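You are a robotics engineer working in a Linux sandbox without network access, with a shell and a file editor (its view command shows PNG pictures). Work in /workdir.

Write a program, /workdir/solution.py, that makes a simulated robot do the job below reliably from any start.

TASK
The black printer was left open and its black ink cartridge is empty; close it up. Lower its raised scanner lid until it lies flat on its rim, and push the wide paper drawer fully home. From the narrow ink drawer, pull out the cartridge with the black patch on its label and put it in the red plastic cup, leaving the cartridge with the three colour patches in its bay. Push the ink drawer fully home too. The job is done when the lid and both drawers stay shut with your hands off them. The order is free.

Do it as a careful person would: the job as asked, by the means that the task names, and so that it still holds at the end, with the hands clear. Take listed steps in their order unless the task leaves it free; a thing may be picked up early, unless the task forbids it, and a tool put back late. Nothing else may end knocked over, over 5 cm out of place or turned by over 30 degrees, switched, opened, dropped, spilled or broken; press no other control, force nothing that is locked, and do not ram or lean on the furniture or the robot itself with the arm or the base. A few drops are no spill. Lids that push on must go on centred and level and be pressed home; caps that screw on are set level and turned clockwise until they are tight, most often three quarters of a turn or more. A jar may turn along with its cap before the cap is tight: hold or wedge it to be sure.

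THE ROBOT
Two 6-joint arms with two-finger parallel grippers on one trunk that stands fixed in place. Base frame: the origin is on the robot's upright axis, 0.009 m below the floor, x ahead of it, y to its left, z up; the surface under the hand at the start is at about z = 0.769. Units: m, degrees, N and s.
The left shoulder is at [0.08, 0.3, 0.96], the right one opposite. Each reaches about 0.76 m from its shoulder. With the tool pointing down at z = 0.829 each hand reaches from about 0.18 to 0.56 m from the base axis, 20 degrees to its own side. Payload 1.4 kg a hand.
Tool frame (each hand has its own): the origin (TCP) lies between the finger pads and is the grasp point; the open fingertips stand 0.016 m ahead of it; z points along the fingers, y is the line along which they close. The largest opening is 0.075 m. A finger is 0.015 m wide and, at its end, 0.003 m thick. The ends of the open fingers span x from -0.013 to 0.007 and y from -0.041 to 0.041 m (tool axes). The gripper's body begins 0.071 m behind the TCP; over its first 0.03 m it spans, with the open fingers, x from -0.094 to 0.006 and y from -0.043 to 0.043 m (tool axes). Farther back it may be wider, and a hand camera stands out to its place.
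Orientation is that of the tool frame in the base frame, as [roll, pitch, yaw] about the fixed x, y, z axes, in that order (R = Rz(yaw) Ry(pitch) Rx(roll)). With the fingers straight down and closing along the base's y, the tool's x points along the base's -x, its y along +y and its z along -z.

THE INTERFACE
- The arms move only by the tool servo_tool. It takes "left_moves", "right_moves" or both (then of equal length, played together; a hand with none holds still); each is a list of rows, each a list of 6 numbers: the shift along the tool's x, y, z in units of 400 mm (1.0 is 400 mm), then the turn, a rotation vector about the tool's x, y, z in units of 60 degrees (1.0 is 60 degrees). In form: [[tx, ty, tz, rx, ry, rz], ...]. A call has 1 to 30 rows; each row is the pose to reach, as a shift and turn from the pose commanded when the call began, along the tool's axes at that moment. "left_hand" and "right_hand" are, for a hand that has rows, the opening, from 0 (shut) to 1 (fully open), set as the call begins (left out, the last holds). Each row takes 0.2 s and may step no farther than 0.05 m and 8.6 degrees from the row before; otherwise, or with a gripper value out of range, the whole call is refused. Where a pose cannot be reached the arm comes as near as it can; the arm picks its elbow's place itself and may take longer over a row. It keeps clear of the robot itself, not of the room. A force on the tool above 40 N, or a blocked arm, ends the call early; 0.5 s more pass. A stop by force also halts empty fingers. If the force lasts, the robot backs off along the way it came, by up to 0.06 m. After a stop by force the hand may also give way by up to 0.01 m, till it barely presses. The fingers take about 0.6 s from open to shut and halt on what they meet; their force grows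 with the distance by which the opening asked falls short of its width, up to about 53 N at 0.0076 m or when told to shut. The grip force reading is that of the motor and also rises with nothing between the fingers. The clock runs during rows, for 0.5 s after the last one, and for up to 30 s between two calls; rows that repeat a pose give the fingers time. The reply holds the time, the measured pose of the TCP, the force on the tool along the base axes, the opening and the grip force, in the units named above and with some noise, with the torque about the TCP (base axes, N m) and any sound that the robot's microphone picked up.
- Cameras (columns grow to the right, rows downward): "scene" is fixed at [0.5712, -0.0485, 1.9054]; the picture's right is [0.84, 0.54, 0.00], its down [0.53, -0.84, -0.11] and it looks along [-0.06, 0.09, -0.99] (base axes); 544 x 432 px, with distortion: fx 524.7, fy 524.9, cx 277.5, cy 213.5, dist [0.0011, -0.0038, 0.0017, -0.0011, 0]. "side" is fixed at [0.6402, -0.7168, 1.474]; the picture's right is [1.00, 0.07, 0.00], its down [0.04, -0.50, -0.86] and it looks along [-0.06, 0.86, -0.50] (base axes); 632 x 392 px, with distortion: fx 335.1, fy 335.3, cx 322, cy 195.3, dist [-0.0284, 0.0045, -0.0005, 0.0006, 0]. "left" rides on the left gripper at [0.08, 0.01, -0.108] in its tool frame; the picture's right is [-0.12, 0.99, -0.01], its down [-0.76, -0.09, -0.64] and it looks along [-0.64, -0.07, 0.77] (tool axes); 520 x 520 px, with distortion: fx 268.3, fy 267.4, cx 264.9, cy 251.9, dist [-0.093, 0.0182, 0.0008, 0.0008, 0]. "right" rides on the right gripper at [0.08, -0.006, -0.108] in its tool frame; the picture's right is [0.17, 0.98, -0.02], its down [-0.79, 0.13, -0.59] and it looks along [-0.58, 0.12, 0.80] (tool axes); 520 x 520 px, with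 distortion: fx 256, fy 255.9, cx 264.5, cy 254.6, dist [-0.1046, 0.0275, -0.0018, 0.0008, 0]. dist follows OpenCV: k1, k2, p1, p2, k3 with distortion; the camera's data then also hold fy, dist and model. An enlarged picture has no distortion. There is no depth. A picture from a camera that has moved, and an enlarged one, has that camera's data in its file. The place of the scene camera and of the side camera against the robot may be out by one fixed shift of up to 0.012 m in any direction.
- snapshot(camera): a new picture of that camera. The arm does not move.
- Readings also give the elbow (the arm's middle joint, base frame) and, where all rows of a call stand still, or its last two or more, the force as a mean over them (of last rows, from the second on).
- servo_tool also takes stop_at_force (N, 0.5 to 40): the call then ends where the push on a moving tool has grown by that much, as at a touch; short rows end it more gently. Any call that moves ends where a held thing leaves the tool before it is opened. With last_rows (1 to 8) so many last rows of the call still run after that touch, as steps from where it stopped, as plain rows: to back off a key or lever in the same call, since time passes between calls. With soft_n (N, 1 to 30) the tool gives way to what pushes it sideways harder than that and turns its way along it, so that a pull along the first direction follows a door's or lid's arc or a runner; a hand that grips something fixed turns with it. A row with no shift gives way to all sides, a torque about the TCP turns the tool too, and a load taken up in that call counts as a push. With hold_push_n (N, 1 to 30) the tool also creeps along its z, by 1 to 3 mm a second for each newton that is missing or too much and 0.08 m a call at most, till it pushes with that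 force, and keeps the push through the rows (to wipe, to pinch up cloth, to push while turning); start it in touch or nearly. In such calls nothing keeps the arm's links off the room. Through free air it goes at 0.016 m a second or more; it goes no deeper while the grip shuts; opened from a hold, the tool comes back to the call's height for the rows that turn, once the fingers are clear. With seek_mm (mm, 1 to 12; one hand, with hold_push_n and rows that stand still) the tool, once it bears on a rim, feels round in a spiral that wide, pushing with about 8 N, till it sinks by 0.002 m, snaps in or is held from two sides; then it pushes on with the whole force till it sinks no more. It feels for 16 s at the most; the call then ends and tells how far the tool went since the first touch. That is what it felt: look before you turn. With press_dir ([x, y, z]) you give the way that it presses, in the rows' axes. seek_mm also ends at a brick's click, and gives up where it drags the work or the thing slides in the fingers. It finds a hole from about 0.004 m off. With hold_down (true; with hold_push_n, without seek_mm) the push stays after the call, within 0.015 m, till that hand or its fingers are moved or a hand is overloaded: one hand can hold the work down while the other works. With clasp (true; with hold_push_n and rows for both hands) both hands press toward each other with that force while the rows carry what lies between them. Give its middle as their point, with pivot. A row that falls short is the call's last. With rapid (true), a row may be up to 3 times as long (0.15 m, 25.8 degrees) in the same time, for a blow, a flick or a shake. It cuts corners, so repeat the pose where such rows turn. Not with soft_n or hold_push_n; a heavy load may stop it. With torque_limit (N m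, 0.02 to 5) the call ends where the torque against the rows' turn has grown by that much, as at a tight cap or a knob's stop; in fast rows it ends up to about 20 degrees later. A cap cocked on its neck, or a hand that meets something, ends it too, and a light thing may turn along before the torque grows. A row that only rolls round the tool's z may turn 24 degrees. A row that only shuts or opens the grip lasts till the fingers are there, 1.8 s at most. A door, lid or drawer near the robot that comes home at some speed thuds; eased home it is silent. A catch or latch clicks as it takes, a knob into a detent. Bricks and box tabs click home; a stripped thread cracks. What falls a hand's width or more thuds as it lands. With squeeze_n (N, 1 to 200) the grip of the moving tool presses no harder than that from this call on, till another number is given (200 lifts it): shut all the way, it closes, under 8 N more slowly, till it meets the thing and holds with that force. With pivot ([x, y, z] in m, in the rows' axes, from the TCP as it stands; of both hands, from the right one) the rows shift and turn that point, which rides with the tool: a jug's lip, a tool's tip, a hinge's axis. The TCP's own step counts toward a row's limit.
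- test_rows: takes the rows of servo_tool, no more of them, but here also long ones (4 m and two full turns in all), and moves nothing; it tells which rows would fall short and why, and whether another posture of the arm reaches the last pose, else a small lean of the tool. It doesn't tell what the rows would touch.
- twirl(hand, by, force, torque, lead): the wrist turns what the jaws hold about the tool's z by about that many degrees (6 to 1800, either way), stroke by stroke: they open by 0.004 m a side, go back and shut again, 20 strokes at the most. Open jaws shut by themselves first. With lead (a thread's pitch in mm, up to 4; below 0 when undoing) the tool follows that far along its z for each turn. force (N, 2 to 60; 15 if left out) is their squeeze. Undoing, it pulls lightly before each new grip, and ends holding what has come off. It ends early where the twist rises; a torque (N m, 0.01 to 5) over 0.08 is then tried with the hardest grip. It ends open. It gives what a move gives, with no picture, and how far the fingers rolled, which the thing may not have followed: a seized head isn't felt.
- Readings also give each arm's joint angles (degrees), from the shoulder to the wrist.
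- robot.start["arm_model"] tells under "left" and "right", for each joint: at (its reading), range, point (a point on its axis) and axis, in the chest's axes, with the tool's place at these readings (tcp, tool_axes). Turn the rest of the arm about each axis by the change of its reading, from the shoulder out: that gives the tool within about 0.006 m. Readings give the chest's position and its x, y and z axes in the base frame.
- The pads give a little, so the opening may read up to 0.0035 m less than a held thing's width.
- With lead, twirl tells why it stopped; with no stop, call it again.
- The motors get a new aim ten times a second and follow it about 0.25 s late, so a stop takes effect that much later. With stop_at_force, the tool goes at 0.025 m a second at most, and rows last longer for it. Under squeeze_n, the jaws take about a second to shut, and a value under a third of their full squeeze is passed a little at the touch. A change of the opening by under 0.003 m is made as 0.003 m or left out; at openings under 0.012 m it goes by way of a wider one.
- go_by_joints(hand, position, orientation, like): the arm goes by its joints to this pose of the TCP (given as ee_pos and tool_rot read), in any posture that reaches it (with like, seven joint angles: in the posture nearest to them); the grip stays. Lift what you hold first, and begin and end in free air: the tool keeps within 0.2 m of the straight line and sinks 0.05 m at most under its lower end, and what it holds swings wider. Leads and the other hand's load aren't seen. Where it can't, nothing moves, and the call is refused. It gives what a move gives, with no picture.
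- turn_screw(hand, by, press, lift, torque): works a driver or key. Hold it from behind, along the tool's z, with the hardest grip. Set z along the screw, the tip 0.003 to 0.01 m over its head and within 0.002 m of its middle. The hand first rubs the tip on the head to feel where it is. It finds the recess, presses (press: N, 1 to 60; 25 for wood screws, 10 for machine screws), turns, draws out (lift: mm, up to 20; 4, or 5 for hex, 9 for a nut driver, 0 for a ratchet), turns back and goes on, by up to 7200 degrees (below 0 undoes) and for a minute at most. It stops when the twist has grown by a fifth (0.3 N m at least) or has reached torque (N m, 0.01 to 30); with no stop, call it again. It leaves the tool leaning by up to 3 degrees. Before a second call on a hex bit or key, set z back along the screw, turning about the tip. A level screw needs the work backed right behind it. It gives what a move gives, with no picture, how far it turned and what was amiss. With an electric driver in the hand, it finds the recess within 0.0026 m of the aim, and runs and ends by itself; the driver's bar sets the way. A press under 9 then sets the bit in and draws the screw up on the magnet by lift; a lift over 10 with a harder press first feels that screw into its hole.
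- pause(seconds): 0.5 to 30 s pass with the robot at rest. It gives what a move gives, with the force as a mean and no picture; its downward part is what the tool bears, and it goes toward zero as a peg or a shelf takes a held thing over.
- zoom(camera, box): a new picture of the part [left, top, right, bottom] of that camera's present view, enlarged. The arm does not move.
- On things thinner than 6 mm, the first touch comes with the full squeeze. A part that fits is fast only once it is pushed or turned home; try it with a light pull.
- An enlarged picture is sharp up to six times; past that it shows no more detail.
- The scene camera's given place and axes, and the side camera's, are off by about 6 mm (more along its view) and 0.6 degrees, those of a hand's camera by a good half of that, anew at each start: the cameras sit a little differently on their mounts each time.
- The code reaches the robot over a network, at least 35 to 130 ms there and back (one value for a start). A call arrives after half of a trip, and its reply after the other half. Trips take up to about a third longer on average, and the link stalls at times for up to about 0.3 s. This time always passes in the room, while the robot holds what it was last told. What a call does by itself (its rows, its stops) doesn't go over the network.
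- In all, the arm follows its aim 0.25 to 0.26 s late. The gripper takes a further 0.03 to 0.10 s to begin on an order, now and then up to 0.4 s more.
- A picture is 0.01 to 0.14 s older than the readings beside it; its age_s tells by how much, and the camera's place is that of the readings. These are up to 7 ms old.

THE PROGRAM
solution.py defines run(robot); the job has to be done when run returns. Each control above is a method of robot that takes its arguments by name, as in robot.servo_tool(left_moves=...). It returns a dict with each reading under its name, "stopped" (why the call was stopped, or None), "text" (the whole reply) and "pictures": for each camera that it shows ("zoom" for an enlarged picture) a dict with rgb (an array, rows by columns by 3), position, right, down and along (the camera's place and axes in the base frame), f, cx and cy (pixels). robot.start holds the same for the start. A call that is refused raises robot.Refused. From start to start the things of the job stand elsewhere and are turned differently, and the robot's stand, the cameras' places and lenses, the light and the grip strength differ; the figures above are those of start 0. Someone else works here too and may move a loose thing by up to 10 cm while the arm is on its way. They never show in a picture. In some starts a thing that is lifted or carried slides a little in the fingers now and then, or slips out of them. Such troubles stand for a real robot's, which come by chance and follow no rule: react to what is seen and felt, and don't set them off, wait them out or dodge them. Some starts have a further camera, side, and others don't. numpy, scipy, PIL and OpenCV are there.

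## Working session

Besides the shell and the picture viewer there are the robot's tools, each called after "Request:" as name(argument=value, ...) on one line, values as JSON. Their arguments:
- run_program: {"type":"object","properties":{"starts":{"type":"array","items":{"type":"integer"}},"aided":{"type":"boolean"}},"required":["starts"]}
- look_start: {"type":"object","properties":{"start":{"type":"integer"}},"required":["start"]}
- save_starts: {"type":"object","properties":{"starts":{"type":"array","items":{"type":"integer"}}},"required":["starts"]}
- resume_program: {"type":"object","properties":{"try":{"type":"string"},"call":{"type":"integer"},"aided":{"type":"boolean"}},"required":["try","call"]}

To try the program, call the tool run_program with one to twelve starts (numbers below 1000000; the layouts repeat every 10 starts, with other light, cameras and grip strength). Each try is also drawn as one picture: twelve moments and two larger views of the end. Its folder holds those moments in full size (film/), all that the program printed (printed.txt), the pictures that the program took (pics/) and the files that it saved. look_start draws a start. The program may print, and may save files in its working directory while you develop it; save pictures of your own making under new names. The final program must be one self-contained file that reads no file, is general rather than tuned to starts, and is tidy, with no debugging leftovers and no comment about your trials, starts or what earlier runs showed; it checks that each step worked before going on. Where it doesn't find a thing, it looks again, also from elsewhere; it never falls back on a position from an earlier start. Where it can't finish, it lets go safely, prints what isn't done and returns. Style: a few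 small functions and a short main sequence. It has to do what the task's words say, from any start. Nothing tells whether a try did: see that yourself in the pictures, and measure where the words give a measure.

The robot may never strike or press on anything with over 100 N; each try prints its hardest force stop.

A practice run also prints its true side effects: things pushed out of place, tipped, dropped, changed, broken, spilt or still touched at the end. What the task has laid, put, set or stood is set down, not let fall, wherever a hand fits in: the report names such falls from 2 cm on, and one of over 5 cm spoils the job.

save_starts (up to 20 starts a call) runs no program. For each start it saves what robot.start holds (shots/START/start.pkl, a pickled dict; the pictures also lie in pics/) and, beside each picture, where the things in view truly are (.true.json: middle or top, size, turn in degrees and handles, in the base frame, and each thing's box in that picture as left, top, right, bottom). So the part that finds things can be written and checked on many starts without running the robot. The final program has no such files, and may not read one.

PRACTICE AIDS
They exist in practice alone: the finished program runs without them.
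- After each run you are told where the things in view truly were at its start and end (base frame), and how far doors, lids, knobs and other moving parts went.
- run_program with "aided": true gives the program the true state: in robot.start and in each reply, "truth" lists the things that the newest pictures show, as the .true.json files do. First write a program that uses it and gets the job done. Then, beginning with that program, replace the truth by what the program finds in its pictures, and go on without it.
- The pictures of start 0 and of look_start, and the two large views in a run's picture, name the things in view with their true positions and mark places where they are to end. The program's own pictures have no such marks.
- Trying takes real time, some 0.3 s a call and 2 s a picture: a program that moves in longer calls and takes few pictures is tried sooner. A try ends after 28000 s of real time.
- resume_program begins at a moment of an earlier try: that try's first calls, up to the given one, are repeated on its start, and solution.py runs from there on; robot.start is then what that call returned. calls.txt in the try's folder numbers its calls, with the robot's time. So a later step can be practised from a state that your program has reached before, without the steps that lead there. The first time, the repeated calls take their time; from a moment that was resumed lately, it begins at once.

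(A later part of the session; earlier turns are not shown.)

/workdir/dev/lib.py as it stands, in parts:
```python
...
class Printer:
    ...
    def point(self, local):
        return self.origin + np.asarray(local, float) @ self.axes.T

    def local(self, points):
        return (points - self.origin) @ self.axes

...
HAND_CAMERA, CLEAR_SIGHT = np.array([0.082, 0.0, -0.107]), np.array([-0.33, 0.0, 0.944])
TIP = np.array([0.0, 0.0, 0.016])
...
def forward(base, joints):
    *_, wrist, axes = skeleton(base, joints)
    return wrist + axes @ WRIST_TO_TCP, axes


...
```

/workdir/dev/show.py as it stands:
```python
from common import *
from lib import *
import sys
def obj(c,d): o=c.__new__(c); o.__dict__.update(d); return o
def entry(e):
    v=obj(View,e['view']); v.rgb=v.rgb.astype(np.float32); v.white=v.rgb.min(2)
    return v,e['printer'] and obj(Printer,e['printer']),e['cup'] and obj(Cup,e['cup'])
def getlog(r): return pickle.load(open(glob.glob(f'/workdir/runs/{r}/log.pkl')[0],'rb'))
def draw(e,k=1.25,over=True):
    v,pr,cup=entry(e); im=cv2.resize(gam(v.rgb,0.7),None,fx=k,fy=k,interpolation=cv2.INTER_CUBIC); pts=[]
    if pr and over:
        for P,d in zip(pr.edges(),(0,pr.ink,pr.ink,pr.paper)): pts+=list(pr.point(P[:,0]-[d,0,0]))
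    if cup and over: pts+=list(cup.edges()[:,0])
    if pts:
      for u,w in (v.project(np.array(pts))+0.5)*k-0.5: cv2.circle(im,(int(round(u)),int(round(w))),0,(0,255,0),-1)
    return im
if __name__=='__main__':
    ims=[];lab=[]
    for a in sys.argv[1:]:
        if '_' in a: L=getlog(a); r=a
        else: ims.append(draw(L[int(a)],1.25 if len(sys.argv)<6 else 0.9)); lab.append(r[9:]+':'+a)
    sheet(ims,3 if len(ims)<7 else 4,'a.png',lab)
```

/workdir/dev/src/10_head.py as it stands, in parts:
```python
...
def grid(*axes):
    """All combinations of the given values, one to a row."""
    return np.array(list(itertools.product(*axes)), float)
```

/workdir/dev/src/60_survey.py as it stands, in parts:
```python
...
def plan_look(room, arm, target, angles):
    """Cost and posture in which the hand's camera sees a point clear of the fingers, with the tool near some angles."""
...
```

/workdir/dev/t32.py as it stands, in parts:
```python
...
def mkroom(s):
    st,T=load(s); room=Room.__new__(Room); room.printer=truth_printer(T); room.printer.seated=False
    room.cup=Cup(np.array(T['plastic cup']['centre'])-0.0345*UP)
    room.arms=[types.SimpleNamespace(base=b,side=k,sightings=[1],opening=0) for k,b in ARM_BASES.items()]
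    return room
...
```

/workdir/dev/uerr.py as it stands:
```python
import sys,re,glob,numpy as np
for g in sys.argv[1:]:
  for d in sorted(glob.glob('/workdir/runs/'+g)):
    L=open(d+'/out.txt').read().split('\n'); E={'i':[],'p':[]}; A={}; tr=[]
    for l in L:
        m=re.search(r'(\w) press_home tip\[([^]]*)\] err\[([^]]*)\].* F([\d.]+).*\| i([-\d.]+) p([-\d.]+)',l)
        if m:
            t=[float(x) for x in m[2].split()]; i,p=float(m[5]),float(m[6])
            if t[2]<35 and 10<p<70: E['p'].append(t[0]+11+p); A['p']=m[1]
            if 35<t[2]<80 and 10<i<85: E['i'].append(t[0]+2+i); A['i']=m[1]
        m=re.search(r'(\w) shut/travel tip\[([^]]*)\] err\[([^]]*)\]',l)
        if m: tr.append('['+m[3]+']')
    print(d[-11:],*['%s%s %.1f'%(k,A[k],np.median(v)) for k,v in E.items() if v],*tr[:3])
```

Request:
run_program(starts=[50,51,52,53,54,56,57,58,59], aided=true)

```text
start 50: the program ran to its end; ended at 227 s after 136 calls; force stops 0; side effects: none; picture: runs/030_start50/film.png
truly, at the start (base frame, m): printer scanner lid middle [0.826, 0.171, 0.982], turned to 28.0 degrees (shut 0.0, open 70.0); printer paper drawer middle [0.707, 0.168, 0.779], slid to 0.08 (shut 0.0, open 0.29); black ink cartridge middle [0.606, 0.025, 0.812], turned 91.0 degrees; plastic cup middle [0.565, -0.203, 0.803], turned 39.0 degrees; printer ink drawer middle [0.611, 0.009, 0.802], slid to 0.0966 (shut 0.0, open 0.1); power adapter middle [0.401, 0.422, 0.707], turned -103.0 degrees; printer power key middle [0.623, 0.278, 0.876], slid to -0.0 (shut 0.0, open 0.003); printer copy key middle [0.623, 0.25, 0.876], slid to -0.0 (shut 0.0, open 0.003); printer photo key middle [0.624, 0.222, 0.876], slid to -0.0 (shut 0.0, open 0.003);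 printer scan key middle [0.625, 0.194, 0.876], slid to -0.0 (shut 0.0, open 0.003); printer test page key middle [0.625, 0.167, 0.876], slid to -0.0 (shut 0.0, open 0.003); printer head clean key middle [0.626, 0.139, 0.876], slid to -0.0 (shut 0.0, open 0.003); black tape roll middle [0.544, 0.503, 0.692], turned 3.0 degrees; wooden plaque middle [0.421, 0.595, 0.681], turned -93.0 degrees; stack of copy paper middle [0.715, 0.168, 0.784], turned -89.0 degrees; colour ink cartridge middle [0.607, -0.006, 0.812], turned -89.0 degrees
truly, at the end (base frame, m): printer scanner lid middle [0.806, 0.17, 0.906], turned to -0.0 degrees (shut 0.0, open 70.0); printer paper drawer middle [0.787, 0.17, 0.779], slid to 0.0 (shut 0.0, open 0.29); black ink cartridge middle [0.564, -0.203, 0.825], turned 104.0 degrees; plastic cup middle [0.565, -0.203, 0.803], turned 39.0 degrees; printer ink drawer middle [0.708, 0.012, 0.802], slid to 0.0 (shut 0.0, open 0.1)
truly, parts that move: printer scanner lid turns from 0 (shut) to 70 (open) degrees: 28 at the start, -0 to 28 on the way, -0 at the end; printer paper drawer slides from 0 (shut) to 290 (open) mm: 80 at the start, -0 to 80 on the way, 0 at the end; printer ink drawer slides from 0 (shut) to 100 (open) mm: 96.6 at the start, -0 to 100 on the way, 0 at the end; printer power key slides from 0 (shut) to 3 (open) mm: -0 at the start, -0 to -0 on the way, -0 at the end; printer copy key slides from 0 (shut) to 3 (open) mm: -0 at the start, -0 to -0 on the way, -0 at the end; printer photo key slides from 0 (shut) to 3 (open) mm: -0 at the start, -0 to -0 on the way, -0 at the end; printer scan key slides from 0 (shut) to 3 (open) mm: -0 at the start, -0 to -0 on the way, -0 at the end; printer test page key slides from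 0 (shut) to 3 (open) mm: -0 at the start, -0 to -0 on the way, -0 at the end
The printer is closed up and the cartridge is in the cup.

start 51: the program ran to its end; ended at 224 s after 132 calls; force stops 0; side effects: none; picture: runs/030_start51/film.png
truly, at the start (base frame, m): printer scanner lid middle [0.735, 0.192, 0.979], turned to 28.5 degrees (shut 0.0, open 70.0); printer paper drawer middle [0.616, 0.189, 0.775], slid to 0.08 (shut 0.0, open 0.29); black ink cartridge middle [0.519, 0.046, 0.808], turned -89.0 degrees; plastic cup middle [0.396, -0.27, 0.799], turned 66.0 degrees; printer ink drawer middle [0.523, 0.031, 0.797], slid to 0.0932 (shut 0.0, open 0.1); printer power key middle [0.532, 0.3, 0.872], slid to -0.0 (shut 0.0, open 0.003); printer copy key middle [0.532, 0.272, 0.872], slid to -0.0 (shut 0.0, open 0.003); printer photo key middle [0.533, 0.244, 0.872], slid to -0.0 (shut 0.0, open 0.003); printer scan key middle [0.534, 0.216, 0.872], slid to -0.0 (shut 0.0, open 0.003); printer test page key middle [0.534, 0.188, 0.872], slid to -0.0 (shut 0.0, open 0.003); printer head clean key middle [0.535, 0.16, 0.872], slid to -0.0 (shut 0.0, open 0.003); power adapter middle [0.344, 0.439, 0.686], turned 155.0 degrees; stack of copy paper middle [0.624, 0.19, 0.779], turned -89.0 degrees; statement envelope middle [0.651, -0.36, 0.766], turned -52.0 degrees; black tape roll middle [0.452, 0.524, 0.688], turned -177.0 degrees; printer output tray middle [0.678, 0.191, 0.8], slid to 0.0 (shut 0.0, open 0.15)
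truly, at the end (base frame, m): printer scanner lid middle [0.715, 0.192, 0.901], turned to -0.0 degrees (shut 0.0, open 70.0); printer paper drawer middle [0.696, 0.191, 0.775], slid to 0.0 (shut 0.0, open 0.29); black ink cartridge middle [0.396, -0.271, 0.812], turned -152.0 degrees; plastic cup middle [0.396, -0.271, 0.799], turned 66.0 degrees; printer ink drawer middle [0.617, 0.033, 0.797], slid to 0.0 (shut 0.0, open 0.1); printer power key middle [0.532, 0.3, 0.872], slid to -0.0 (shut 0.0, open 0.003); printer copy key middle [0.532, 0.272, 0.872], slid to -0.0 (shut 0.0, open 0.003); printer photo key middle [0.533, 0.244, 0.872], slid to -0.0 (shut 0.0, open 0.003); printer scan key middle [0.534, 0.216, 0.872], slid to -0.0 (shut 0.0, open 0.003); printer test page key middle [0.534, 0.188, 0.872], slid to -0.0 (shut 0.0, open 0.003); printer head clean key middle [0.535, 0.16, 0.872], slid to -0.0 (shut 0.0, open 0.003)
truly, parts that move: printer scanner lid turns from 0 (shut) to 70 (open) degrees: 28.5 at the start, -0 to 28.5 on the way, -0 at the end; printer paper drawer slides from 0 (shut) to 290 (open) mm: 80 at the start, -0 to 80 on the way, 0 at the end; printer ink drawer slides from 0 (shut) to 100 (open) mm: 93.2 at the start, -0 to 95.9 on the way, 0 at the end; printer power key slides from 0 (shut) to 3 (open) mm: -0 at the start, -0 to -0 on the way, -0 at the end; printer copy key slides from 0 (shut) to 3 (open) mm: -0 at the start, -0 to -0 on the way, -0 at the end; printer photo key slides from 0 (shut) to 3 (open) mm: -0 at the start, -0 to -0 on the way, -0 at the end; printer scan key slides from 0 (shut) to 3 (open) mm: -0 at the start, -0 to -0 on the way, -0 at the end; printer test page key slides from 0 (shut) to 3 (open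) mm: -0 at the start, -0 to -0 on the way, -0 at the end
The printer is closed up and the cartridge is in the cup.

start 52: the program ran to its end; ended at 212 s after 133 calls; force stops 0; side effects: none; picture: runs/030_start52/film.png
truly, at the start (base frame, m): printer scanner lid middle [0.759, 0.171, 0.983], turned to 30.0 degrees (shut 0.0, open 70.0); printer paper drawer middle [0.638, 0.182, 0.775], slid to 0.08 (shut 0.0, open 0.29); black ink cartridge middle [0.525, 0.051, 0.808], turned -96.0 degrees; plastic cup middle [0.33, -0.215, 0.799], turned -56.0 degrees; printer ink drawer middle [0.527, 0.035, 0.797], slid to 0.0933 (shut 0.0, open 0.1); printer copy key middle [0.565, 0.274, 0.872], slid to -0.0 (shut 0.0, open 0.003); printer power key middle [0.568, 0.302, 0.872], slid to -0.0 (shut 0.0, open 0.003); printer photo key middle [0.562, 0.246, 0.872], slid to -0.0 (shut 0.0, open 0.003); printer scan key middle [0.56, 0.218, 0.872], slid to -0.0 (shut 0.0, open 0.003); printer test page key middle [0.557, 0.19, 0.872], slid to -0.0 (shut 0.0, open 0.003); printer head clean key middle [0.554, 0.162, 0.872], slid to -0.0 (shut 0.0, open 0.003); power adapter middle [0.35, 0.451, 0.707], turned -124.0 degrees; perforated monitor riser middle [0.673, -0.303, 0.821], turned -103.0 degrees; stack of copy paper middle [0.646, 0.182, 0.779], turned -96.0 degrees; colour ink cartridge middle [0.522, 0.021, 0.808], turned -96.0 degrees; statement envelope middle [0.7, -0.339, 0.766], turned -53.0 degrees
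truly, at the end (base frame, m): printer scanner lid middle [0.737, 0.173, 0.901], turned to -0.0 degrees (shut 0.0, open 70.0); printer paper drawer middle [0.718, 0.175, 0.775], slid to 0.0 (shut 0.0, open 0.29); black ink cartridge middle [0.33, -0.217, 0.818], turned -172.0 degrees; plastic cup middle [0.33, -0.216, 0.799], turned -56.0 degrees; printer ink drawer middle [0.62, 0.027, 0.797], slid to 0.0 (shut 0.0, open 0.1); printer copy key middle [0.565, 0.274, 0.872], slid to -0.0 (shut 0.0, open 0.003); printer photo key middle [0.562, 0.246, 0.872], slid to -0.0 (shut 0.0, open 0.003); printer power key middle [0.568, 0.302, 0.872], slid to -0.0 (shut 0.0, open 0.003); printer scan key middle [0.56, 0.218, 0.872], slid to -0.0 (shut 0.0, open 0.003); printer test page key middle [0.557, 0.19, 0.872], slid to -0.0 (shut 0.0, open 0.003); printer head clean key middle [0.554, 0.162, 0.872], slid to -0.0 (shut 0.0, open 0.003)
truly, parts that move: printer scanner lid turns from 0 (shut) to 70 (open) degrees: 30 at the start, -0 to 30 on the way, -0 at the end; printer paper drawer slides from 0 (shut) to 290 (open) mm: 80 at the start, 0 to 80 on the way, 0 at the end; printer ink drawer slides from 0 (shut) to 100 (open) mm: 93.3 at the start, -0 to 100 on the way, 0 at the end; printer copy key slides from 0 (shut) to 3 (open) mm: -0 at the start, -0 to -0 on the way, -0 at the end; printer power key slides from 0 (shut) to 3 (open) mm: -0 at the start, -0 to -0 on the way, -0 at the end; printer photo key slides from 0 (shut) to 3 (open) mm: -0 at the start, -0 to -0 on the way, -0 at the end; printer scan key slides from 0 (shut) to 3 (open) mm: -0 at the start, -0 to -0 on the way, -0 at the end; printer test page key slides from 0 (shut) to 3 (open) mm: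 -0 at the start, -0 to -0 on the way, -0 at the end
The printer is closed up and the cartridge is in the cup.

start 53: the program ran to its end; ended at 208 s after 132 calls; force stops 0; side effects: none; picture: runs/030_start53/film.png
truly, at the start (base frame, m): printer scanner lid middle [0.704, 0.101, 0.976], turned to 27.1 degrees (shut 0.0, open 70.0); printer paper drawer middle [0.587, 0.098, 0.776], slid to 0.08 (shut 0.0, open 0.29); black ink cartridge middle [0.487, -0.046, 0.809], turned 92.0 degrees; plastic cup middle [0.318, -0.129, 0.8], turned 23.0 degrees; printer ink drawer middle [0.492, -0.061, 0.798], slid to 0.0961 (shut 0.0, open 0.1); printer power key middle [0.502, 0.208, 0.873], slid to -0.0 (shut 0.0, open 0.003); printer copy key middle [0.503, 0.18, 0.873], slid to -0.0 (shut 0.0, open 0.003); printer photo key middle [0.503, 0.152, 0.873], slid to -0.0 (shut 0.0, open 0.003); printer scan key middle [0.504, 0.124, 0.873], slid to -0.0 (shut 0.0, open 0.003); power adapter middle [0.298, 0.364, 0.709], turned -110.0 degrees; printer test page key middle [0.505, 0.096, 0.873], slid to -0.0 (shut 0.0, open 0.003); black tape roll middle [0.421, 0.432, 0.688], turned 3.0 degrees; colour ink cartridge middle [0.488, -0.077, 0.809], turned -88.0 degrees; printer head clean key middle [0.506, 0.068, 0.873], slid to -0.0 (shut 0.0, open 0.003); statement envelope middle [0.61, -0.434, 0.767], turned -131.0 degrees; stack of copy paper middle [0.594, 0.098, 0.78], turned -88.0 degrees
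truly, at the end (base frame, m): printer scanner lid middle [0.685, 0.101, 0.902], turned to -0.0 degrees (shut 0.0, open 70.0); printer paper drawer middle [0.667, 0.1, 0.776], slid to 0.0 (shut 0.0, open 0.29); black ink cartridge middle [0.319, -0.129, 0.817], turned 11.0 degrees; plastic cup middle [0.319, -0.128, 0.8], turned 24.0 degrees; printer ink drawer middle [0.588, -0.059, 0.798], slid to 0.0 (shut 0.0, open 0.1); printer power key middle [0.502, 0.208, 0.873], slid to -0.0 (shut 0.0, open 0.003); printer copy key middle [0.503, 0.18, 0.873], slid to -0.0 (shut 0.0, open 0.003); printer photo key middle [0.503, 0.152, 0.873], slid to -0.0 (shut 0.0, open 0.003); printer scan key middle [0.504, 0.124, 0.873], slid to -0.0 (shut 0.0, open 0.003); printer test page key middle [0.505, 0.096, 0.873], slid to -0.0 (shut 0.0, open 0.003); printer head clean key middle [0.506, 0.068, 0.873], slid to -0.0 (shut 0.0, open 0.003); power adapter middle [0.298, 0.364, 0.709], turned -110.0 degrees
truly, parts that move: printer scanner lid turns from 0 (shut) to 70 (open) degrees: 27.1 at the start, -0 to 27.1 on the way, -0 at the end; printer paper drawer slides from 0 (shut) to 290 (open) mm: 80 at the start, -0 to 80 on the way, 0 at the end; printer ink drawer slides from 0 (shut) to 100 (open) mm: 96.1 at the start, -0 to 96.8 on the way, 0 at the end; printer power key slides from 0 (shut) to 3 (open) mm: -0 at the start, -0 to -0 on the way, -0 at the end; printer copy key slides from 0 (shut) to 3 (open) mm: -0 at the start, -0 to -0 on the way, -0 at the end; printer photo key slides from 0 (shut) to 3 (open) mm: -0 at the start, -0 to -0 on the way, -0 at the end; printer scan key slides from 0 (shut) to 3 (open) mm: -0 at the start, -0 to -0 on the way, -0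 at the end; printer test page key slides from 0 (shut) to 3 (open) mm: -0 at the start, -0 to -0 on the way, -0 at the end
The printer is closed up and the cartridge is in the cup.

start 54: the program ran to its end; ended at 234 s after 145 calls; force stops 0; side effects: none; picture: runs/030_start54/film.png
truly, at the start (base frame, m): printer scanner lid middle [0.815, 0.096, 0.97], turned to 30.0 degrees (shut 0.0, open 70.0); printer paper drawer middle [0.694, 0.107, 0.763], slid to 0.08 (shut 0.0, open 0.29); black ink cartridge middle [0.582, -0.025, 0.796], turned -95.0 degrees; plastic cup middle [0.469, -0.156, 0.787], turned -142.0 degrees; printer ink drawer middle [0.585, -0.04, 0.785], slid to 0.0929 (shut 0.0, open 0.1); printer power key middle [0.623, 0.226, 0.86], slid to -0.0 (shut 0.0, open 0.003); power adapter middle [0.457, 0.397, 0.673], turned 133.0 degrees; printer copy key middle [0.621, 0.198, 0.86], slid to -0.0 (shut 0.0, open 0.003); printer photo key middle [0.618, 0.17, 0.86], slid to -0.0 (shut 0.0, open 0.003); printer scan key middle [0.615, 0.143, 0.86], slid to -0.0 (shut 0.0, open 0.003); printer test page key middle [0.613, 0.115, 0.86], slid to -0.0 (shut 0.0, open 0.003); printer head clean key middle [0.61, 0.087, 0.86], slid to -0.0 (shut 0.0, open 0.003); black tape roll middle [0.57, 0.458, 0.676], turned -4.0 degrees; colour ink cartridge middle [0.579, -0.055, 0.796], turned -95.0 degrees; perforated monitor riser middle [0.714, -0.394, 0.808], turned -78.0 degrees; statement envelope middle [0.69, -0.405, 0.754], turned -105.0 degrees
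truly, at the end (base frame, m): printer scanner lid middle [0.793, 0.098, 0.889], turned to -0.0 degrees (shut 0.0, open 70.0); printer paper drawer middle [0.774, 0.1, 0.763], slid to 0.0 (shut 0.0, open 0.29); black ink cartridge middle [0.471, -0.156, 0.81], turned -138.0 degrees; plastic cup middle [0.47, -0.157, 0.787], turned -143.0 degrees; printer ink drawer middle [0.677, -0.049, 0.785], slid to 0.0 (shut 0.0, open 0.1)
truly, parts that move: printer scanner lid turns from 0 (shut) to 70 (open) degrees: 30 at the start, -0 to 30 on the way, -0 at the end; printer paper drawer slides from 0 (shut) to 290 (open) mm: 80 at the start, -0 to 80 on the way, 0 at the end; printer ink drawer slides from 0 (shut) to 100 (open) mm: 92.9 at the start, -0 to 100 on the way, 0 at the end; printer power key slides from 0 (shut) to 3 (open) mm: -0 at the start, -0 to -0 on the way, -0 at the end; printer copy key slides from 0 (shut) to 3 (open) mm: -0 at the start, -0 to -0 on the way, -0 at the end; printer photo key slides from 0 (shut) to 3 (open) mm: -0 at the start, -0 to -0 on the way, -0 at the end; printer scan key slides from 0 (shut) to 3 (open) mm: -0 at the start, -0 to -0 on the way, -0 at the end; printer test page key slides from 0 (shut) to 3 (open) mm: -0 at the start, -0 to -0 on the way, -0 at the end
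The printer is closed up and the cartridge is in the cup.

start 56: the simulator could not run this start; take another

start 57: the simulator could not run this start; take another

start 58: the simulator could not run this start; take another

start 59: the simulator could not run this start; take another
```

```bash
df -h /workdir /tmp | cat; du -sh /workdir/runs; ls -d /workdir/runs/030*; ls /workdir/runs/030_start56 2>/dev/null; free -m; python3 /workdir/dev/uerr.py '030_start5[0-4]'
```

```text
Filesystem      Size  Used Avail Use% Mounted on
/dev/vda        252G  3.8G   78G   5% /
/dev/vda        252G  3.8G   78G   5% /
2.4G	/workdir/runs
/workdir/runs/030_start50
/workdir/runs/030_start51
/workdir/runs/030_start52
/workdir/runs/030_start53
/workdir/runs/030_start54
/workdir/runs/030_start56
/workdir/runs/030_start57
/workdir/runs/030_start58
/workdir/runs/030_start59
out.txt
pics
printed.txt
solution.py
               total        used        free      shared  buff/cache   available
Mem:            3984         351        3515          13         345        3633
Swap:              0           0           0
030_start50 il -7.2 pl -3.0 [-0.9 0.8 0.9] [-2.0 -1.3 -3.1] [0.9 -1.5 5.4]
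030_start51 il -2.3 pr -7.7 [-1.0 2.1 -2.5] [-1.7 -1.4 -0.6] [2.4 -0.3 2.2]
030_start52 il -3.5 pr -8.2 [-2.0 2.2 -2.8] [-1.8 1.2 -0.8] [-0.2 0.1 1.0]
030_start53 il -2.4 pl -3.9 [0.3 -1.4 -1.2] [-3.0 0.4 -2.6] [1.3 0.9 1.8]
030_start54 il -3.5 pl -6.9 [-1.9 1.7 -3.6] [-1.2 -0.3 -1.0] [1.3 -1.5 1.3]
```

```bash
cd /workdir/runs; for s in 56 57 58 59; do ls -la --time-style=full-iso 030_start$s | tail -n +2 | awk '{print $5,$7,$9}' | tr '\n' ';'; echo; tail -2 030_start$s/out.txt 2>/dev/null | cut -c1-160; cat 030_start$s/printed.txt 2>/dev/null | tail -3; done
```

```text
4096 22:21:58.080992273 .;4096 22:24:09.036997796 ..;12288 22:31:09.524571989 .link;21192 22:31:09.517015532 out.txt;4096 22:28:15.715456031 pics;0 22:21:57.630965524 printed.txt;68058 22:21:57.326301046 solution.py;
144 l press_home tip[24.0 142.4 144.9] err[2.0 -0.7 6.3] dq[-0.10 0.95 -0.33 2.07 0.24 -0.39] op0.0 F10.7 ft[-5 0 12]
145 l press_home tip[24.2 142.4 144.4] err[2.3 -0.8 6.5] dq[-0.10 0.90 -0.53 2.63 0.27 -0.33] op0.0 F11.1 ft[-5 -0 13] | i0.0 p0.0 l1.6 c[-64 -365 52] t1 cup[-6
4096 22:24:10.196997845 .;4096 22:24:09.036997796 ..;4096 22:31:08.867233089 .link;16818 22:31:08.861082854 out.txt;4096 22:30:08.614342553 pics;0 22:24:09.356453891 printed.txt;68058 22:24:09.045783929 solution.py;
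110 l press_home tip[29.1 85.8 201.7] err[-0.8 -0.2 -2.2] dq[-0.05 1.06 -0.66 0.48 -0.04 -0.18] op0.0 F0.2 ft[-3 1 0] | i0.0 p0.0 l11.4 c[-89 -347 53] t2 cup[-8
111 l press_home tip[25.8 85.9 181.8] err[-0.2 -0.1 -2.2] dq[-0.16 1.00 -0.60 0.58 0.22 -0.38] op0.0 F0.0 ft[-9 2 -3] | i0.0 p0.0 l7.6 c[-89 -347 53] t2 cup[-89
4096 22:22:27.552993516 .;4096 22:24:09.036997796 ..;12288 22:31:11.919735472 .link;18047 22:31:11.909015632 out.txt;4096 22:29:26.102700676 pics;0 22:22:27.018223253 printed.txt;68058 22:22:26.717380388 solution.py;
126 l press_home tip[23.9 -122.0 156.1] err[1.5 1.5 5.9] dq[-0.23 1.47 0.69 -0.52 -0.22 -0.25] op0.0 F7.5 ft[-1 1 14] | i0.0 p0.0 l1.7 c[-186 -332 60] t1 cup[-1
127 l press_home tip[23.7 -121.9 155.6] err[1.4 1.6 6.4] dq[-0.19 1.51 0.79 -0.70 -0.32 -0.21] op0.0 F8.7 ft[-2 2 13] | i0.0 p0.0 l1.6 c[-186 -332 60] t1 cup[-1
4096 22:22:37.288993927 .;4096 22:24:09.036997796 ..;12288 22:31:09.675199977 .link;18767 22:31:09.669015538 out.txt;4096 22:29:07.960805940 pics;0 22:22:36.828129850 printed.txt;68058 22:22:36.550275431 solution.py;
131 r press_home tip[22.3 -157.3 149.1] err[0.2 1.8 6.6] dq[0.03 0.77 0.62 -1.15 0.31 0.24] op0.0 F8.3 ft[-1 -6 10]
132 r press_home tip[22.2 -157.7 148.4] err[0.2 1.4 6.3] dq[0.02 0.82 0.50 -1.14 0.34 0.23] op0.0 F9.0 ft[-1 -4 10] | i0.0 p0.0 l1.8 c[-87 -402 59] t0 cup[-87 -
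```

Request:
run_program(starts=[65,66,67,68,69,60], aided=true)

```text
start 65: the program ran to its end; ended at 170 s after 94 calls; force stops 0; side effects: none; picture: runs/031_start65/film.png
truly, at the start (base frame, m): printer scanner lid middle [0.397, 0.694, 0.999], turned to 35.5 degrees (shut 0.0, open 70.0); printer paper drawer middle [0.313, 0.594, 0.778], slid to 0.08 (shut 0.0, open 0.29); black ink cartridge middle [0.352, 0.421, 0.811], turned 140.0 degrees; plastic cup middle [0.371, 0.232, 0.803], turned -121.0 degrees; printer ink drawer middle [0.367, 0.415, 0.8], slid to 0.1 (shut 0.0, open 0.1); colour ink cartridge middle [0.376, 0.401, 0.811], turned -40.0 degrees; printer head clean key middle [0.282, 0.514, 0.875], slid to -0.0 (shut 0.0, open 0.003); printer test page key middle [0.261, 0.532, 0.875], slid to -0.0 (shut 0.0, open 0.003); printer scan key middle [0.239, 0.55, 0.875], slid to -0.0 (shut 0.0, open 0.003); printer photo key middle [0.218, 0.568, 0.875], slid to -0.0 (shut 0.0, open 0.003); stack of copy paper middle [0.319, 0.6, 0.782], turned -40.0 degrees; printer copy key middle [0.197, 0.586, 0.875], slid to -0.0 (shut 0.0, open 0.003); printer output tray middle [0.354, 0.642, 0.803], slid to 0.0 (shut 0.0, open 0.15); desk pencil drawer middle [0.656, 0.119, 0.698], slid to 0.0 (shut 0.0, open 0.28); printer power key middle [0.175, 0.604, 0.875], slid to -0.0 (shut 0.0, open 0.003); printer middle [0.369, 0.66, 0.832], turned -40.0 degrees
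truly, at the end (base frame, m): printer scanner lid middle [0.397, 0.693, 0.998], turned to 35.2 degrees (shut 0.0, open 70.0); printer paper drawer middle [0.365, 0.655, 0.778], slid to 0.0 (shut 0.0, open 0.29); black ink cartridge middle [0.368, 0.229, 0.821], turned 138.0 degrees; plastic cup middle [0.369, 0.229, 0.803], turned -121.0 degrees; printer ink drawer middle [0.431, 0.491, 0.8], slid to 0.0 (shut 0.0, open 0.1); printer head clean key middle [0.282, 0.514, 0.875], slid to -0.0 (shut 0.0, open 0.003); printer test page key middle [0.261, 0.532, 0.875], slid to -0.0 (shut 0.0, open 0.003); printer scan key middle [0.239, 0.55, 0.875], slid to -0.0 (shut 0.0, open 0.003); printer photo key middle [0.218, 0.568, 0.875], slid to -0.0 (shut 0.0, open 0.003); printer copy key middle [0.197, 0.586, 0.875], slid to -0.0 (shut 0.0, open 0.003); printer power key middle [0.175, 0.604, 0.875], slid to -0.0 (shut 0.0, open 0.003); colour ink cartridge middle [0.44, 0.478, 0.811], turned -40.0 degrees
truly, parts that move: printer scanner lid turns from 0 (shut) to 70 (open) degrees: 35.5 at the start, 35.2 to 35.5 on the way, 35.2 at the end; printer paper drawer slides from 0 (shut) to 290 (open) mm: 80 at the start, -0 to 80 on the way, 0 at the end; printer ink drawer slides from 0 (shut) to 100 (open) mm: 100 at the start, 0 to 100 on the way, 0 at the end; printer head clean key slides from 0 (shut) to 3 (open) mm: -0 at the start, -0 to -0 on the way, -0 at the end; printer test page key slides from 0 (shut) to 3 (open) mm: -0 at the start, -0 to -0 on the way, -0 at the end; printer scan key slides from 0 (shut) to 3 (open) mm: -0 at the start, -0 to -0 on the way, -0 at the end; printer photo key slides from 0 (shut) to 3 (open) mm: -0 at the start, -0 to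 -0 on the way, -0 at the end; printer copy key slides from 0 (shut) to 3 (open) mm: -0 at the start, -0 to -0 on the way, -0 at the end
shut lid - the lid's edge is not seen
shut lid - the lid's edge is not seen
shut lid - the lid's edge is not seen
Not done: lid shut

start 66: the program ran to its end; ended at 231 s after 146 calls; force stops 0; side effects: none; picture: runs/031_start66/film.png
truly, at the start (base frame, m): printer scanner lid middle [0.849, 0.1, 0.983], turned to 32.2 degrees (shut 0.0, open 70.0); printer paper drawer middle [0.725, 0.114, 0.77], slid to 0.08 (shut 0.0, open 0.29); black ink cartridge middle [0.602, -0.014, 0.803], turned 83.0 degrees; plastic cup middle [0.562, -0.233, 0.795], turned 107.0 degrees; printer ink drawer middle [0.605, -0.03, 0.793], slid to 0.1 (shut 0.0, open 0.1); power adapter middle [0.475, 0.409, 0.681], turned 172.0 degrees; printer power key middle [0.656, 0.235, 0.867], slid to -0.0 (shut 0.0, open 0.003); printer copy key middle [0.653, 0.207, 0.867], slid to -0.0 (shut 0.0, open 0.003); printer photo key middle [0.65, 0.179, 0.867], slid to -0.0 (shut 0.0, open 0.003); printer scan key middle [0.647, 0.152, 0.867], slid to -0.0 (shut 0.0, open 0.003); printer test page key middle [0.644, 0.124, 0.867], slid to -0.0 (shut 0.0, open 0.003); printer head clean key middle [0.64, 0.096, 0.867], slid to -0.0 (shut 0.0, open 0.003); colour ink cartridge middle [0.599, -0.044, 0.803], turned -97.0 degrees; black tape roll middle [0.608, 0.468, 0.682], turned -5.0 degrees; wooden plaque middle [0.499, 0.576, 0.672], turned -101.0 degrees; perforated monitor riser middle [0.735, -0.467, 0.814], turned -104.0 degrees
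truly, at the end (base frame, m): printer scanner lid middle [0.823, 0.103, 0.897], turned to -0.0 degrees (shut 0.0, open 70.0); printer paper drawer middle [0.804, 0.105, 0.77], slid to 0.0 (shut 0.0, open 0.29); black ink cartridge middle [0.56, -0.236, 0.812], turned 95.0 degrees; plastic cup middle [0.559, -0.235, 0.795], turned 108.0 degrees; printer ink drawer middle [0.704, -0.041, 0.793], slid to 0.0 (shut 0.0, open 0.1)
truly, parts that move: printer scanner lid turns from 0 (shut) to 70 (open) degrees: 32.2 at the start, -0 to 32.2 on the way, -0 at the end; printer paper drawer slides from 0 (shut) to 290 (open) mm: 80 at the start, -0 to 80 on the way, 0 at the end; printer ink drawer slides from 0 (shut) to 100 (open) mm: 100 at the start, -0 to 100 on the way, 0 at the end; printer power key slides from 0 (shut) to 3 (open) mm: -0 at the start, -0 to -0 on the way, -0 at the end; printer copy key slides from 0 (shut) to 3 (open) mm: -0 at the start, -0 to -0 on the way, -0 at the end; printer photo key slides from 0 (shut) to 3 (open) mm: -0 at the start, -0 to -0 on the way, -0 at the end; printer scan key slides from 0 (shut) to 3 (open) mm: -0 at the start, -0 to -0 on the way, -0 at the end; printer test page key slides from 0 (shut) to 3 (open) mm: -0 at the start, -0 to -0 on the way, -0 at the end
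The printer is closed up and the cartridge is in the cup.

start 67: the program ran to its end; ended at 223 s after 138 calls; force stops 0; side effects: none; picture: runs/031_start67/film.png
truly, at the start (base frame, m): printer scanner lid middle [0.766, 0.2, 0.99], turned to 32.3 degrees (shut 0.0, open 70.0); printer paper drawer middle [0.641, 0.194, 0.777], slid to 0.08 (shut 0.0, open 0.29); black ink cartridge middle [0.549, 0.047, 0.81], turned -87.0 degrees; plastic cup middle [0.51, -0.16, 0.801], turned 95.0 degrees; printer ink drawer middle [0.554, 0.032, 0.799], slid to 0.0925 (shut 0.0, open 0.1); printer power key middle [0.554, 0.301, 0.874], slid to -0.0 (shut 0.0, open 0.003); printer copy key middle [0.555, 0.273, 0.874], slid to -0.0 (shut 0.0, open 0.003); printer photo key middle [0.557, 0.245, 0.874], slid to -0.0 (shut 0.0, open 0.003); printer scan key middle [0.558, 0.218, 0.874], slid to -0.0 (shut 0.0, open 0.003); printer test page key middle [0.559, 0.19, 0.874], slid to -0.0 (shut 0.0, open 0.003); printer head clean key middle [0.561, 0.162, 0.874], slid to -0.0 (shut 0.0, open 0.003); power adapter middle [0.336, 0.444, 0.687], turned -176.0 degrees; stack of copy paper middle [0.649, 0.194, 0.781], turned -87.0 degrees; black tape roll middle [0.468, 0.524, 0.69], turned -176.0 degrees; colour ink cartridge middle [0.55, 0.017, 0.81], turned -87.0 degrees; printer output tray middle [0.704, 0.197, 0.802], slid to 0.0 (shut 0.0, open 0.15)
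truly, at the end (base frame, m): printer scanner lid middle [0.74, 0.199, 0.903], turned to -0.0 degrees (shut 0.0, open 70.0); printer paper drawer middle [0.721, 0.198, 0.777], slid to 0.0 (shut 0.0, open 0.29); black ink cartridge middle [0.51, -0.159, 0.819], turned -125.0 degrees; plastic cup middle [0.508, -0.159, 0.801], turned 94.0 degrees; printer ink drawer middle [0.646, 0.037, 0.799], slid to 0.0 (shut 0.0, open 0.1); printer power key middle [0.554, 0.301, 0.874], slid to -0.0 (shut 0.0, open 0.003); printer copy key middle [0.555, 0.273, 0.874], slid to -0.0 (shut 0.0, open 0.003); printer photo key middle [0.557, 0.245, 0.874], slid to -0.0 (shut 0.0, open 0.003); printer scan key middle [0.558, 0.218, 0.874], slid to -0.0 (shut 0.0, open 0.003); printer test page key middle [0.559, 0.19, 0.874], slid to -0.0 (shut 0.0, open 0.003); printer head clean key middle [0.561, 0.162, 0.874], slid to -0.0 (shut 0.0, open 0.003)
truly, parts that move: printer scanner lid turns from 0 (shut) to 70 (open) degrees: 32.3 at the start, -0 to 32.3 on the way, -0 at the end; printer paper drawer slides from 0 (shut) to 290 (open) mm: 80 at the start, -0 to 80 on the way, 0 at the end; printer ink drawer slides from 0 (shut) to 100 (open) mm: 92.5 at the start, 0 to 98.9 on the way, 0 at the end; printer power key slides from 0 (shut) to 3 (open) mm: -0 at the start, -0 to -0 on the way, -0 at the end; printer copy key slides from 0 (shut) to 3 (open) mm: -0 at the start, -0 to -0 on the way, -0 at the end; printer photo key slides from 0 (shut) to 3 (open) mm: -0 at the start, -0 to -0 on the way, -0 at the end; printer scan key slides from 0 (shut) to 3 (open) mm: -0 at the start, -0 to -0 on the way, -0 at the end; printer test page key slides from 0 (shut) to 3 (open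) mm: -0 at the start, -0 to -0 on the way, -0 at the end
The printer is closed up and the cartridge is in the cup.

start 68: the program ran to its end; ended at 207 s after 124 calls; force stops 0; side effects: none; picture: runs/031_start68/film.png
truly, at the start (base frame, m): printer scanner lid middle [0.383, 0.735, 0.991], turned to 34.2 degrees (shut 0.0, open 70.0); printer paper drawer middle [0.301, 0.637, 0.773], slid to 0.08 (shut 0.0, open 0.29); black ink cartridge middle [0.341, 0.464, 0.806], turned 140.0 degrees; plastic cup middle [0.398, 0.233, 0.797], turned 151.0 degrees; printer ink drawer middle [0.356, 0.457, 0.796], slid to 0.1 (shut 0.0, open 0.1); colour ink cartridge middle [0.365, 0.444, 0.806], turned -40.0 degrees; printer head clean key middle [0.27, 0.556, 0.87], slid to -0.0 (shut 0.0, open 0.003); printer test page key middle [0.249, 0.574, 0.87], slid to -0.0 (shut 0.0, open 0.003); printer scan key middle [0.227, 0.592, 0.87], slid to -0.0 (shut 0.0, open 0.003); desk pencil drawer middle [0.646, 0.163, 0.694], slid to 0.0 (shut 0.0, open 0.28); printer photo key middle [0.206, 0.61, 0.87], slid to -0.0 (shut 0.0, open 0.003); stack of copy paper middle [0.306, 0.643, 0.777], turned -40.0 degrees; perforated monitor riser middle [0.781, 0.325, 0.818], turned -30.0 degrees; printer copy key middle [0.184, 0.628, 0.87], slid to -0.0 (shut 0.0, open 0.003); printer power key middle [0.163, 0.646, 0.87], slid to -0.0 (shut 0.0, open 0.003); statement envelope middle [0.803, 0.347, 0.764], turned -40.0 degrees
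truly, at the end (base frame, m): printer scanner lid middle [0.365, 0.713, 0.9], turned to -0.0 degrees (shut 0.0, open 70.0); printer paper drawer middle [0.353, 0.698, 0.773], slid to 0.0 (shut 0.0, open 0.29); black ink cartridge middle [0.397, 0.232, 0.823], turned 128.0 degrees; plastic cup middle [0.397, 0.232, 0.797], turned 151.0 degrees; printer ink drawer middle [0.42, 0.534, 0.796], slid to 0.0 (shut 0.0, open 0.1); printer head clean key middle [0.27, 0.556, 0.87], slid to -0.0 (shut 0.0, open 0.003); printer test page key middle [0.249, 0.574, 0.87], slid to -0.0 (shut 0.0, open 0.003); printer scan key middle [0.227, 0.592, 0.87], slid to -0.0 (shut 0.0, open 0.003); printer photo key middle [0.206, 0.61, 0.87], slid to -0.0 (shut 0.0, open 0.003); printer copy key middle [0.184, 0.628, 0.87], slid to -0.0 (shut 0.0, open 0.003); colour ink cartridge middle [0.429, 0.521, 0.806], turned -40.0 degrees; printer power key middle [0.163, 0.646, 0.87], slid to -0.0 (shut 0.0, open 0.003)
truly, parts that move: printer scanner lid turns from 0 (shut) to 70 (open) degrees: 34.2 at the start, -0 to 34.2 on the way, -0 at the end; printer paper drawer slides from 0 (shut) to 290 (open) mm: 80 at the start, -0 to 80 on the way, 0 at the end; printer ink drawer slides from 0 (shut) to 100 (open) mm: 100 at the start, -0 to 100 on the way, 0 at the end; printer head clean key slides from 0 (shut) to 3 (open) mm: -0 at the start, -0 to -0 on the way, -0 at the end; printer test page key slides from 0 (shut) to 3 (open) mm: -0 at the start, -0 to -0 on the way, -0 at the end; printer scan key slides from 0 (shut) to 3 (open) mm: -0 at the start, -0 to -0 on the way, -0 at the end; desk pencil drawer slides from 0 (shut) to 280 (open) mm: 0 at the start, 0 to 0 on the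 way, 0 at the end; printer photo key slides from 0 (shut) to 3 (open) mm: -0 at the start, -0 to -0 on the way, -0 at the end
The printer is closed up and the cartridge is in the cup.

start 69: the program ran to its end; ended at 217 s after 139 calls; force stops 0; side effects: none; picture: runs/031_start69/film.png
truly, at the start (base frame, m): printer scanner lid middle [0.817, -0.041, 0.965], turned to 25.1 degrees (shut 0.0, open 70.0); printer paper drawer middle [0.739, 0.044, 0.769], slid to 0.08 (shut 0.0, open 0.29); black ink cartridge middle [0.562, 0.027, 0.802], turned 43.0 degrees; plastic cup middle [0.346, -0.123, 0.795], turned -28.0 degrees; printer ink drawer middle [0.554, 0.013, 0.791], slid to 0.1 (shut 0.0, open 0.1); perforated monitor riser middle [0.438, -0.355, 0.812], turned -121.0 degrees; statement envelope middle [0.393, -0.413, 0.76], turned -155.0 degrees; printer cord middle [0.606, -0.509, 0.767]; colour ink cartridge middle [0.54, 0.006, 0.802], turned -137.0 degrees; printer head clean key middle [0.663, 0.085, 0.866], slid to -0.0 (shut 0.0, open 0.003); printer test page key middle [0.683, 0.104, 0.866], slid to -0.0 (shut 0.0, open 0.003); printer scan key middle [0.704, 0.123, 0.866], slid to -0.0 (shut 0.0, open 0.003); printer photo key middle [0.725, 0.142, 0.866], slid to -0.0 (shut 0.0, open 0.003); printer copy key middle [0.745, 0.161, 0.866], slid to -0.0 (shut 0.0, open 0.003); printer power key middle [0.766, 0.18, 0.866], slid to -0.0 (shut 0.0, open 0.003); power adapter middle [0.722, 0.433, 0.704], turned -80.0 degrees
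truly, at the end (base frame, m): printer scanner lid middle [0.806, -0.029, 0.896], turned to -0.0 degrees (shut 0.0, open 70.0); printer paper drawer middle [0.793, -0.015, 0.769], slid to 0.0 (shut 0.0, open 0.29); black ink cartridge middle [0.344, -0.119, 0.816], turned 34.0 degrees; plastic cup middle [0.344, -0.119, 0.795], turned -31.0 degrees; printer ink drawer middle [0.622, -0.06, 0.791], slid to 0.0 (shut 0.0, open 0.1); perforated monitor riser middle [0.438, -0.355, 0.812], turned -121.0 degrees; statement envelope middle [0.393, -0.413, 0.76], turned -155.0 degrees
truly, parts that move: printer scanner lid turns from 0 (shut) to 70 (open) degrees: 25.1 at the start, -0 to 25.1 on the way, -0 at the end; printer paper drawer slides from 0 (shut) to 290 (open) mm: 80 at the start, 0 to 80 on the way, 0 at the end; printer ink drawer slides from 0 (shut) to 100 (open) mm: 100 at the start, -0 to 100 on the way, 0 at the end; printer head clean key slides from 0 (shut) to 3 (open) mm: -0 at the start, -0 to -0 on the way, -0 at the end; printer test page key slides from 0 (shut) to 3 (open) mm: -0 at the start, -0 to -0 on the way, -0 at the end; printer scan key slides from 0 (shut) to 3 (open) mm: -0 at the start, -0 to -0 on the way, -0 at the end; printer photo key slides from 0 (shut) to 3 (open) mm: -0 at the start, -0 to -0 on the way, -0 at the end; printer copy key slides from 0 (shut) to 3 (open) mm: -0 at the start, -0 to -0 on the way, -0 at the end
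The printer is closed up and the cartridge is in the cup.

start 60: the program ran to its end; ended at 207 s after 133 calls; force stops 0; side effects: none; picture: runs/031_start60/film.png
truly, at the start (base frame, m): printer scanner lid middle [0.826, 0.171, 0.982], turned to 28.0 degrees (shut 0.0, open 70.0); printer paper drawer middle [0.707, 0.168, 0.779], slid to 0.08 (shut 0.0, open 0.29); black ink cartridge middle [0.606, 0.025, 0.812], turned 91.0 degrees; plastic cup middle [0.565, -0.203, 0.803], turned 39.0 degrees; printer ink drawer middle [0.611, 0.009, 0.802], slid to 0.0966 (shut 0.0, open 0.1); power adapter middle [0.401, 0.422, 0.707], turned -103.0 degrees; printer power key middle [0.623, 0.278, 0.876], slid to -0.0 (shut 0.0, open 0.003); printer copy key middle [0.623, 0.25, 0.876], slid to -0.0 (shut 0.0, open 0.003); printer photo key middle [0.624, 0.222, 0.876], slid to -0.0 (shut 0.0, open 0.003); printer scan key middle [0.625, 0.194, 0.876], slid to -0.0 (shut 0.0, open 0.003); printer test page key middle [0.625, 0.167, 0.876], slid to -0.0 (shut 0.0, open 0.003); printer head clean key middle [0.626, 0.139, 0.876], slid to -0.0 (shut 0.0, open 0.003); black tape roll middle [0.544, 0.503, 0.692], turned 3.0 degrees; stack of copy paper middle [0.715, 0.168, 0.784], turned -89.0 degrees; wooden plaque middle [0.421, 0.595, 0.681], turned -93.0 degrees; colour ink cartridge middle [0.607, -0.006, 0.812], turned -89.0 degrees
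truly, at the end (base frame, m): printer scanner lid middle [0.806, 0.17, 0.906], turned to -0.0 degrees (shut 0.0, open 70.0); printer paper drawer middle [0.787, 0.17, 0.779], slid to 0.0 (shut 0.0, open 0.29); black ink cartridge middle [0.566, -0.204, 0.826], turned 100.0 degrees; plastic cup middle [0.565, -0.204, 0.803], turned 39.0 degrees; printer ink drawer middle [0.708, 0.012, 0.802], slid to 0.0 (shut 0.0, open 0.1)
truly, parts that move: printer scanner lid turns from 0 (shut) to 70 (open) degrees: 28 at the start, -0 to 28 on the way, -0 at the end; printer paper drawer slides from 0 (shut) to 290 (open) mm: 80 at the start, -0 to 80 on the way, 0 at the end; printer ink drawer slides from 0 (shut) to 100 (open) mm: 96.6 at the start, -0 to 100 on the way, 0 at the end; printer power key slides from 0 (shut) to 3 (open) mm: -0 at the start, -0 to -0 on the way, -0 at the end; printer copy key slides from 0 (shut) to 3 (open) mm: -0 at the start, -0 to -0 on the way, -0 at the end; printer photo key slides from 0 (shut) to 3 (open) mm: -0 at the start, -0 to -0 on the way, -0 at the end; printer scan key slides from 0 (shut) to 3 (open) mm: -0 at the start, -0 to -0 on the way, -0 at the end; printer test page key slides from 0 (shut) to 3 (open) mm: -0 at the start, -0 to -0 on the way, -0 at the end
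The printer is closed up and the cartridge is in the cup.
```

```bash
cd /workdir/runs; tail -14 031_start65/out.txt | cut -c1-140; for d in 029_start55 031_start68 026_start45 031_start66; do grep "plan_look" $d/out.txt | tail -1; done; grep learn 031_start65/out.txt | tail -1
```

```text
  plan plan_look 1.50 [31.30 85.17 20.00 0.21]
  plan plan_look 1.68 [31.26 85.00 19.98 0.21]
  plan plan_look 1.68 [68.37 85.02 -20.00 0.21]
92 l back_off tip[-53.7 92.3 14.3] err[-1.7 -2.4 0.5] dq[0.23 -0.34 -0.02 0.40 -0.25 0.31] op8.0 ft[1 2 -2]
93 l back_off/slide tip[-95.2 110.3 55.5] err[-0.9 0.3 0.8] dq[0.09 -0.02 -0.83 0.47 -0.60 0.36] op8.0 ft[0 -1 -2]
  plan route 0.05 [11.11 1.52 4.50 6.64 6.11 -1.85]
94 l park/travel tip[-205.8 -145.2 334.3] err[-0.7 0.6 -0.7] dq[-0.04 -0.14 -1.00 0.72 0.20 0.22] op8.0 ft[1 -0 -3]
  plan plan_look 1.50 [31.30 85.17 20.00 0.21]
  plan plan_look 1.68 [31.26 85.00 19.98 0.21]
  plan plan_look 1.68 [68.37 85.02 -20.00 0.21]
  plan plan_look 1.50 [31.30 85.17 20.00 0.21]
  plan plan_look 1.68 [31.26 85.00 19.98 0.21]
  plan plan_look 1.68 [68.37 85.02 -20.00 0.21]
cpu 23.875415395
  plan plan_look 0.69 [111.05 91.19 -5.24 0.34]
  plan plan_look 0.96 [80.63 85.00 -4.96 0.21]
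  plan plan_look 1.29 [18.60 -15.00 -19.71 0.21]
  plan plan_look 0.07 [4.58 95.57 -0.17 0.23]
  learn surprise [1.1 -0.5 0.1] [0.6 0.1 0.5] offs [0.5 -0.4 -0.7 1.2 -0.3 -1.3] shift [14 5 -6]
```

```bash
cd /workdir/dev; cat > t39.py <<'E'
from t32 import *
for s in (5,8,3,9,0):
    room=mkroom(s); room.printer.lid=70; room.printer.ink=room.printer.paper=0
    arm=room.arms[0 if s in (5,8) else 1]; arm.base=arm.base+(0.02,0.01,0)
    for t in [(-0.04,0,0.26),(0.03,0,0.27),(0.06,0,0.28)]:
        o=[]
        for a in grid((0,25,-25),(100,),(0,)):
            c,q=plan_look(room,arm,room.printer.point(t),a); p,A=forward(arm.base,q)
            o.append('%.2f cam%s tip%s'%(c,(room.printer.local(p+A@HAND_CAMERA)*1e3).round(),(room.printer.local(p+A@TIP)*1e3).round()[0]))
        print(s,t,*o)
E
python3 t39.py
```

```text
5 (-0.04, 0, 0.26) 5.16 cam[-223.  -92.  212.] tip-111.0 6.66 cam[-225.  -85.  210.] tip-110.0 5.35 cam[-223.  -92.  212.] tip-111.0
5 (0.03, 0, 0.27) 0.68 cam[-156.   82.  218.] tip-38.0 0.61 cam[-156.  -83.  218.] tip-37.0 0.61 cam[-159.   79.  218.] tip-39.0
5 (0.06, 0, 0.28) 0.60 cam[-144.  -91.  223.] tip-25.0 0.52 cam[-139.  -88.  225.] tip-20.0 0.52 cam[-142.   84.  224.] tip-21.0
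8 (-0.04, 0, 0.26) 1.27 cam[-234.   63.  211.] tip-113.0 1.22 cam[-208. -116.  212.] tip-107.0 1.24 cam[-233.   66.  212.] tip-113.0
8 (0.03, 0, 0.27) 0.57 cam[-163.   66.  219.] tip-39.0 0.54 cam[-141. -110.  218.] tip-31.0 0.53 cam[-164.   67.  218.] tip-41.0
8 (0.06, 0, 0.28) 0.50 cam[-150.   78.  223.] tip-28.0 0.48 cam[-137. -114.  222.] tip-24.0 0.44 cam[-146.   76.  224.] tip-24.0
3 (-0.04, 0, 0.26) 0.14 cam[-232.  -43.  186.] tip-114.0 0.12 cam[-229.  -78.  186.] tip-116.0 0.29 cam[-232.  -34.  183.] tip-114.0
3 (0.03, 0, 0.27) 0.10 cam[-183.  -35.  187.] tip-64.0 0.09 cam[-174.  -86.  190.] tip-61.0 0.22 cam[-176.  -20.  183.] tip-59.0
3 (0.06, 0, 0.28) 0.09 cam[-167.  -32.  191.] tip-48.0 0.10 cam[-158.  -78.  194.] tip-44.0 0.21 cam[-161.  -17.  186.] tip-43.0
9 (-0.04, 0, 0.26) 0.34 cam[-182. -140.  156.] tip-103.0 0.13 cam[-177. -155.  162.] tip-102.0 23.82 cam[-256.  -72.  200.] tip-132.0
9 (0.03, 0, 0.27) 0.30 cam[-131. -138.  159.] tip-48.0 0.12 cam[-133. -148.  161.] tip-50.0 9.43 cam[-248.  -65.  171.] tip-124.0
9 (0.06, 0, 0.28) 0.34 cam[-127. -143.  157.] tip-39.0 0.17 cam[-127. -159.  164.] tip-40.0 2.09 cam[-191.  -58.  179.] tip-71.0
0 (-0.04, 0, 0.26) 0.07 cam[-243.  -32.  169.] tip-128.0 0.07 cam[-236.  -79.  175.] tip-126.0 0.19 cam[-241.  -17.  163.] tip-128.0
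0 (0.03, 0, 0.27) 0.04 cam[-180.  -22.  167.] tip-68.0 0.05 cam[-170.  -79.  176.] tip-62.0 0.14 cam[-175.   -7.  158.] tip-67.0
0 (0.06, 0, 0.28) 0.04 cam[-162.  -22.  167.] tip-52.0 0.06 cam[-156.  -72.  179.] tip-46.0 0.14 cam[-158.   -7.  157.] tip-51.0
```

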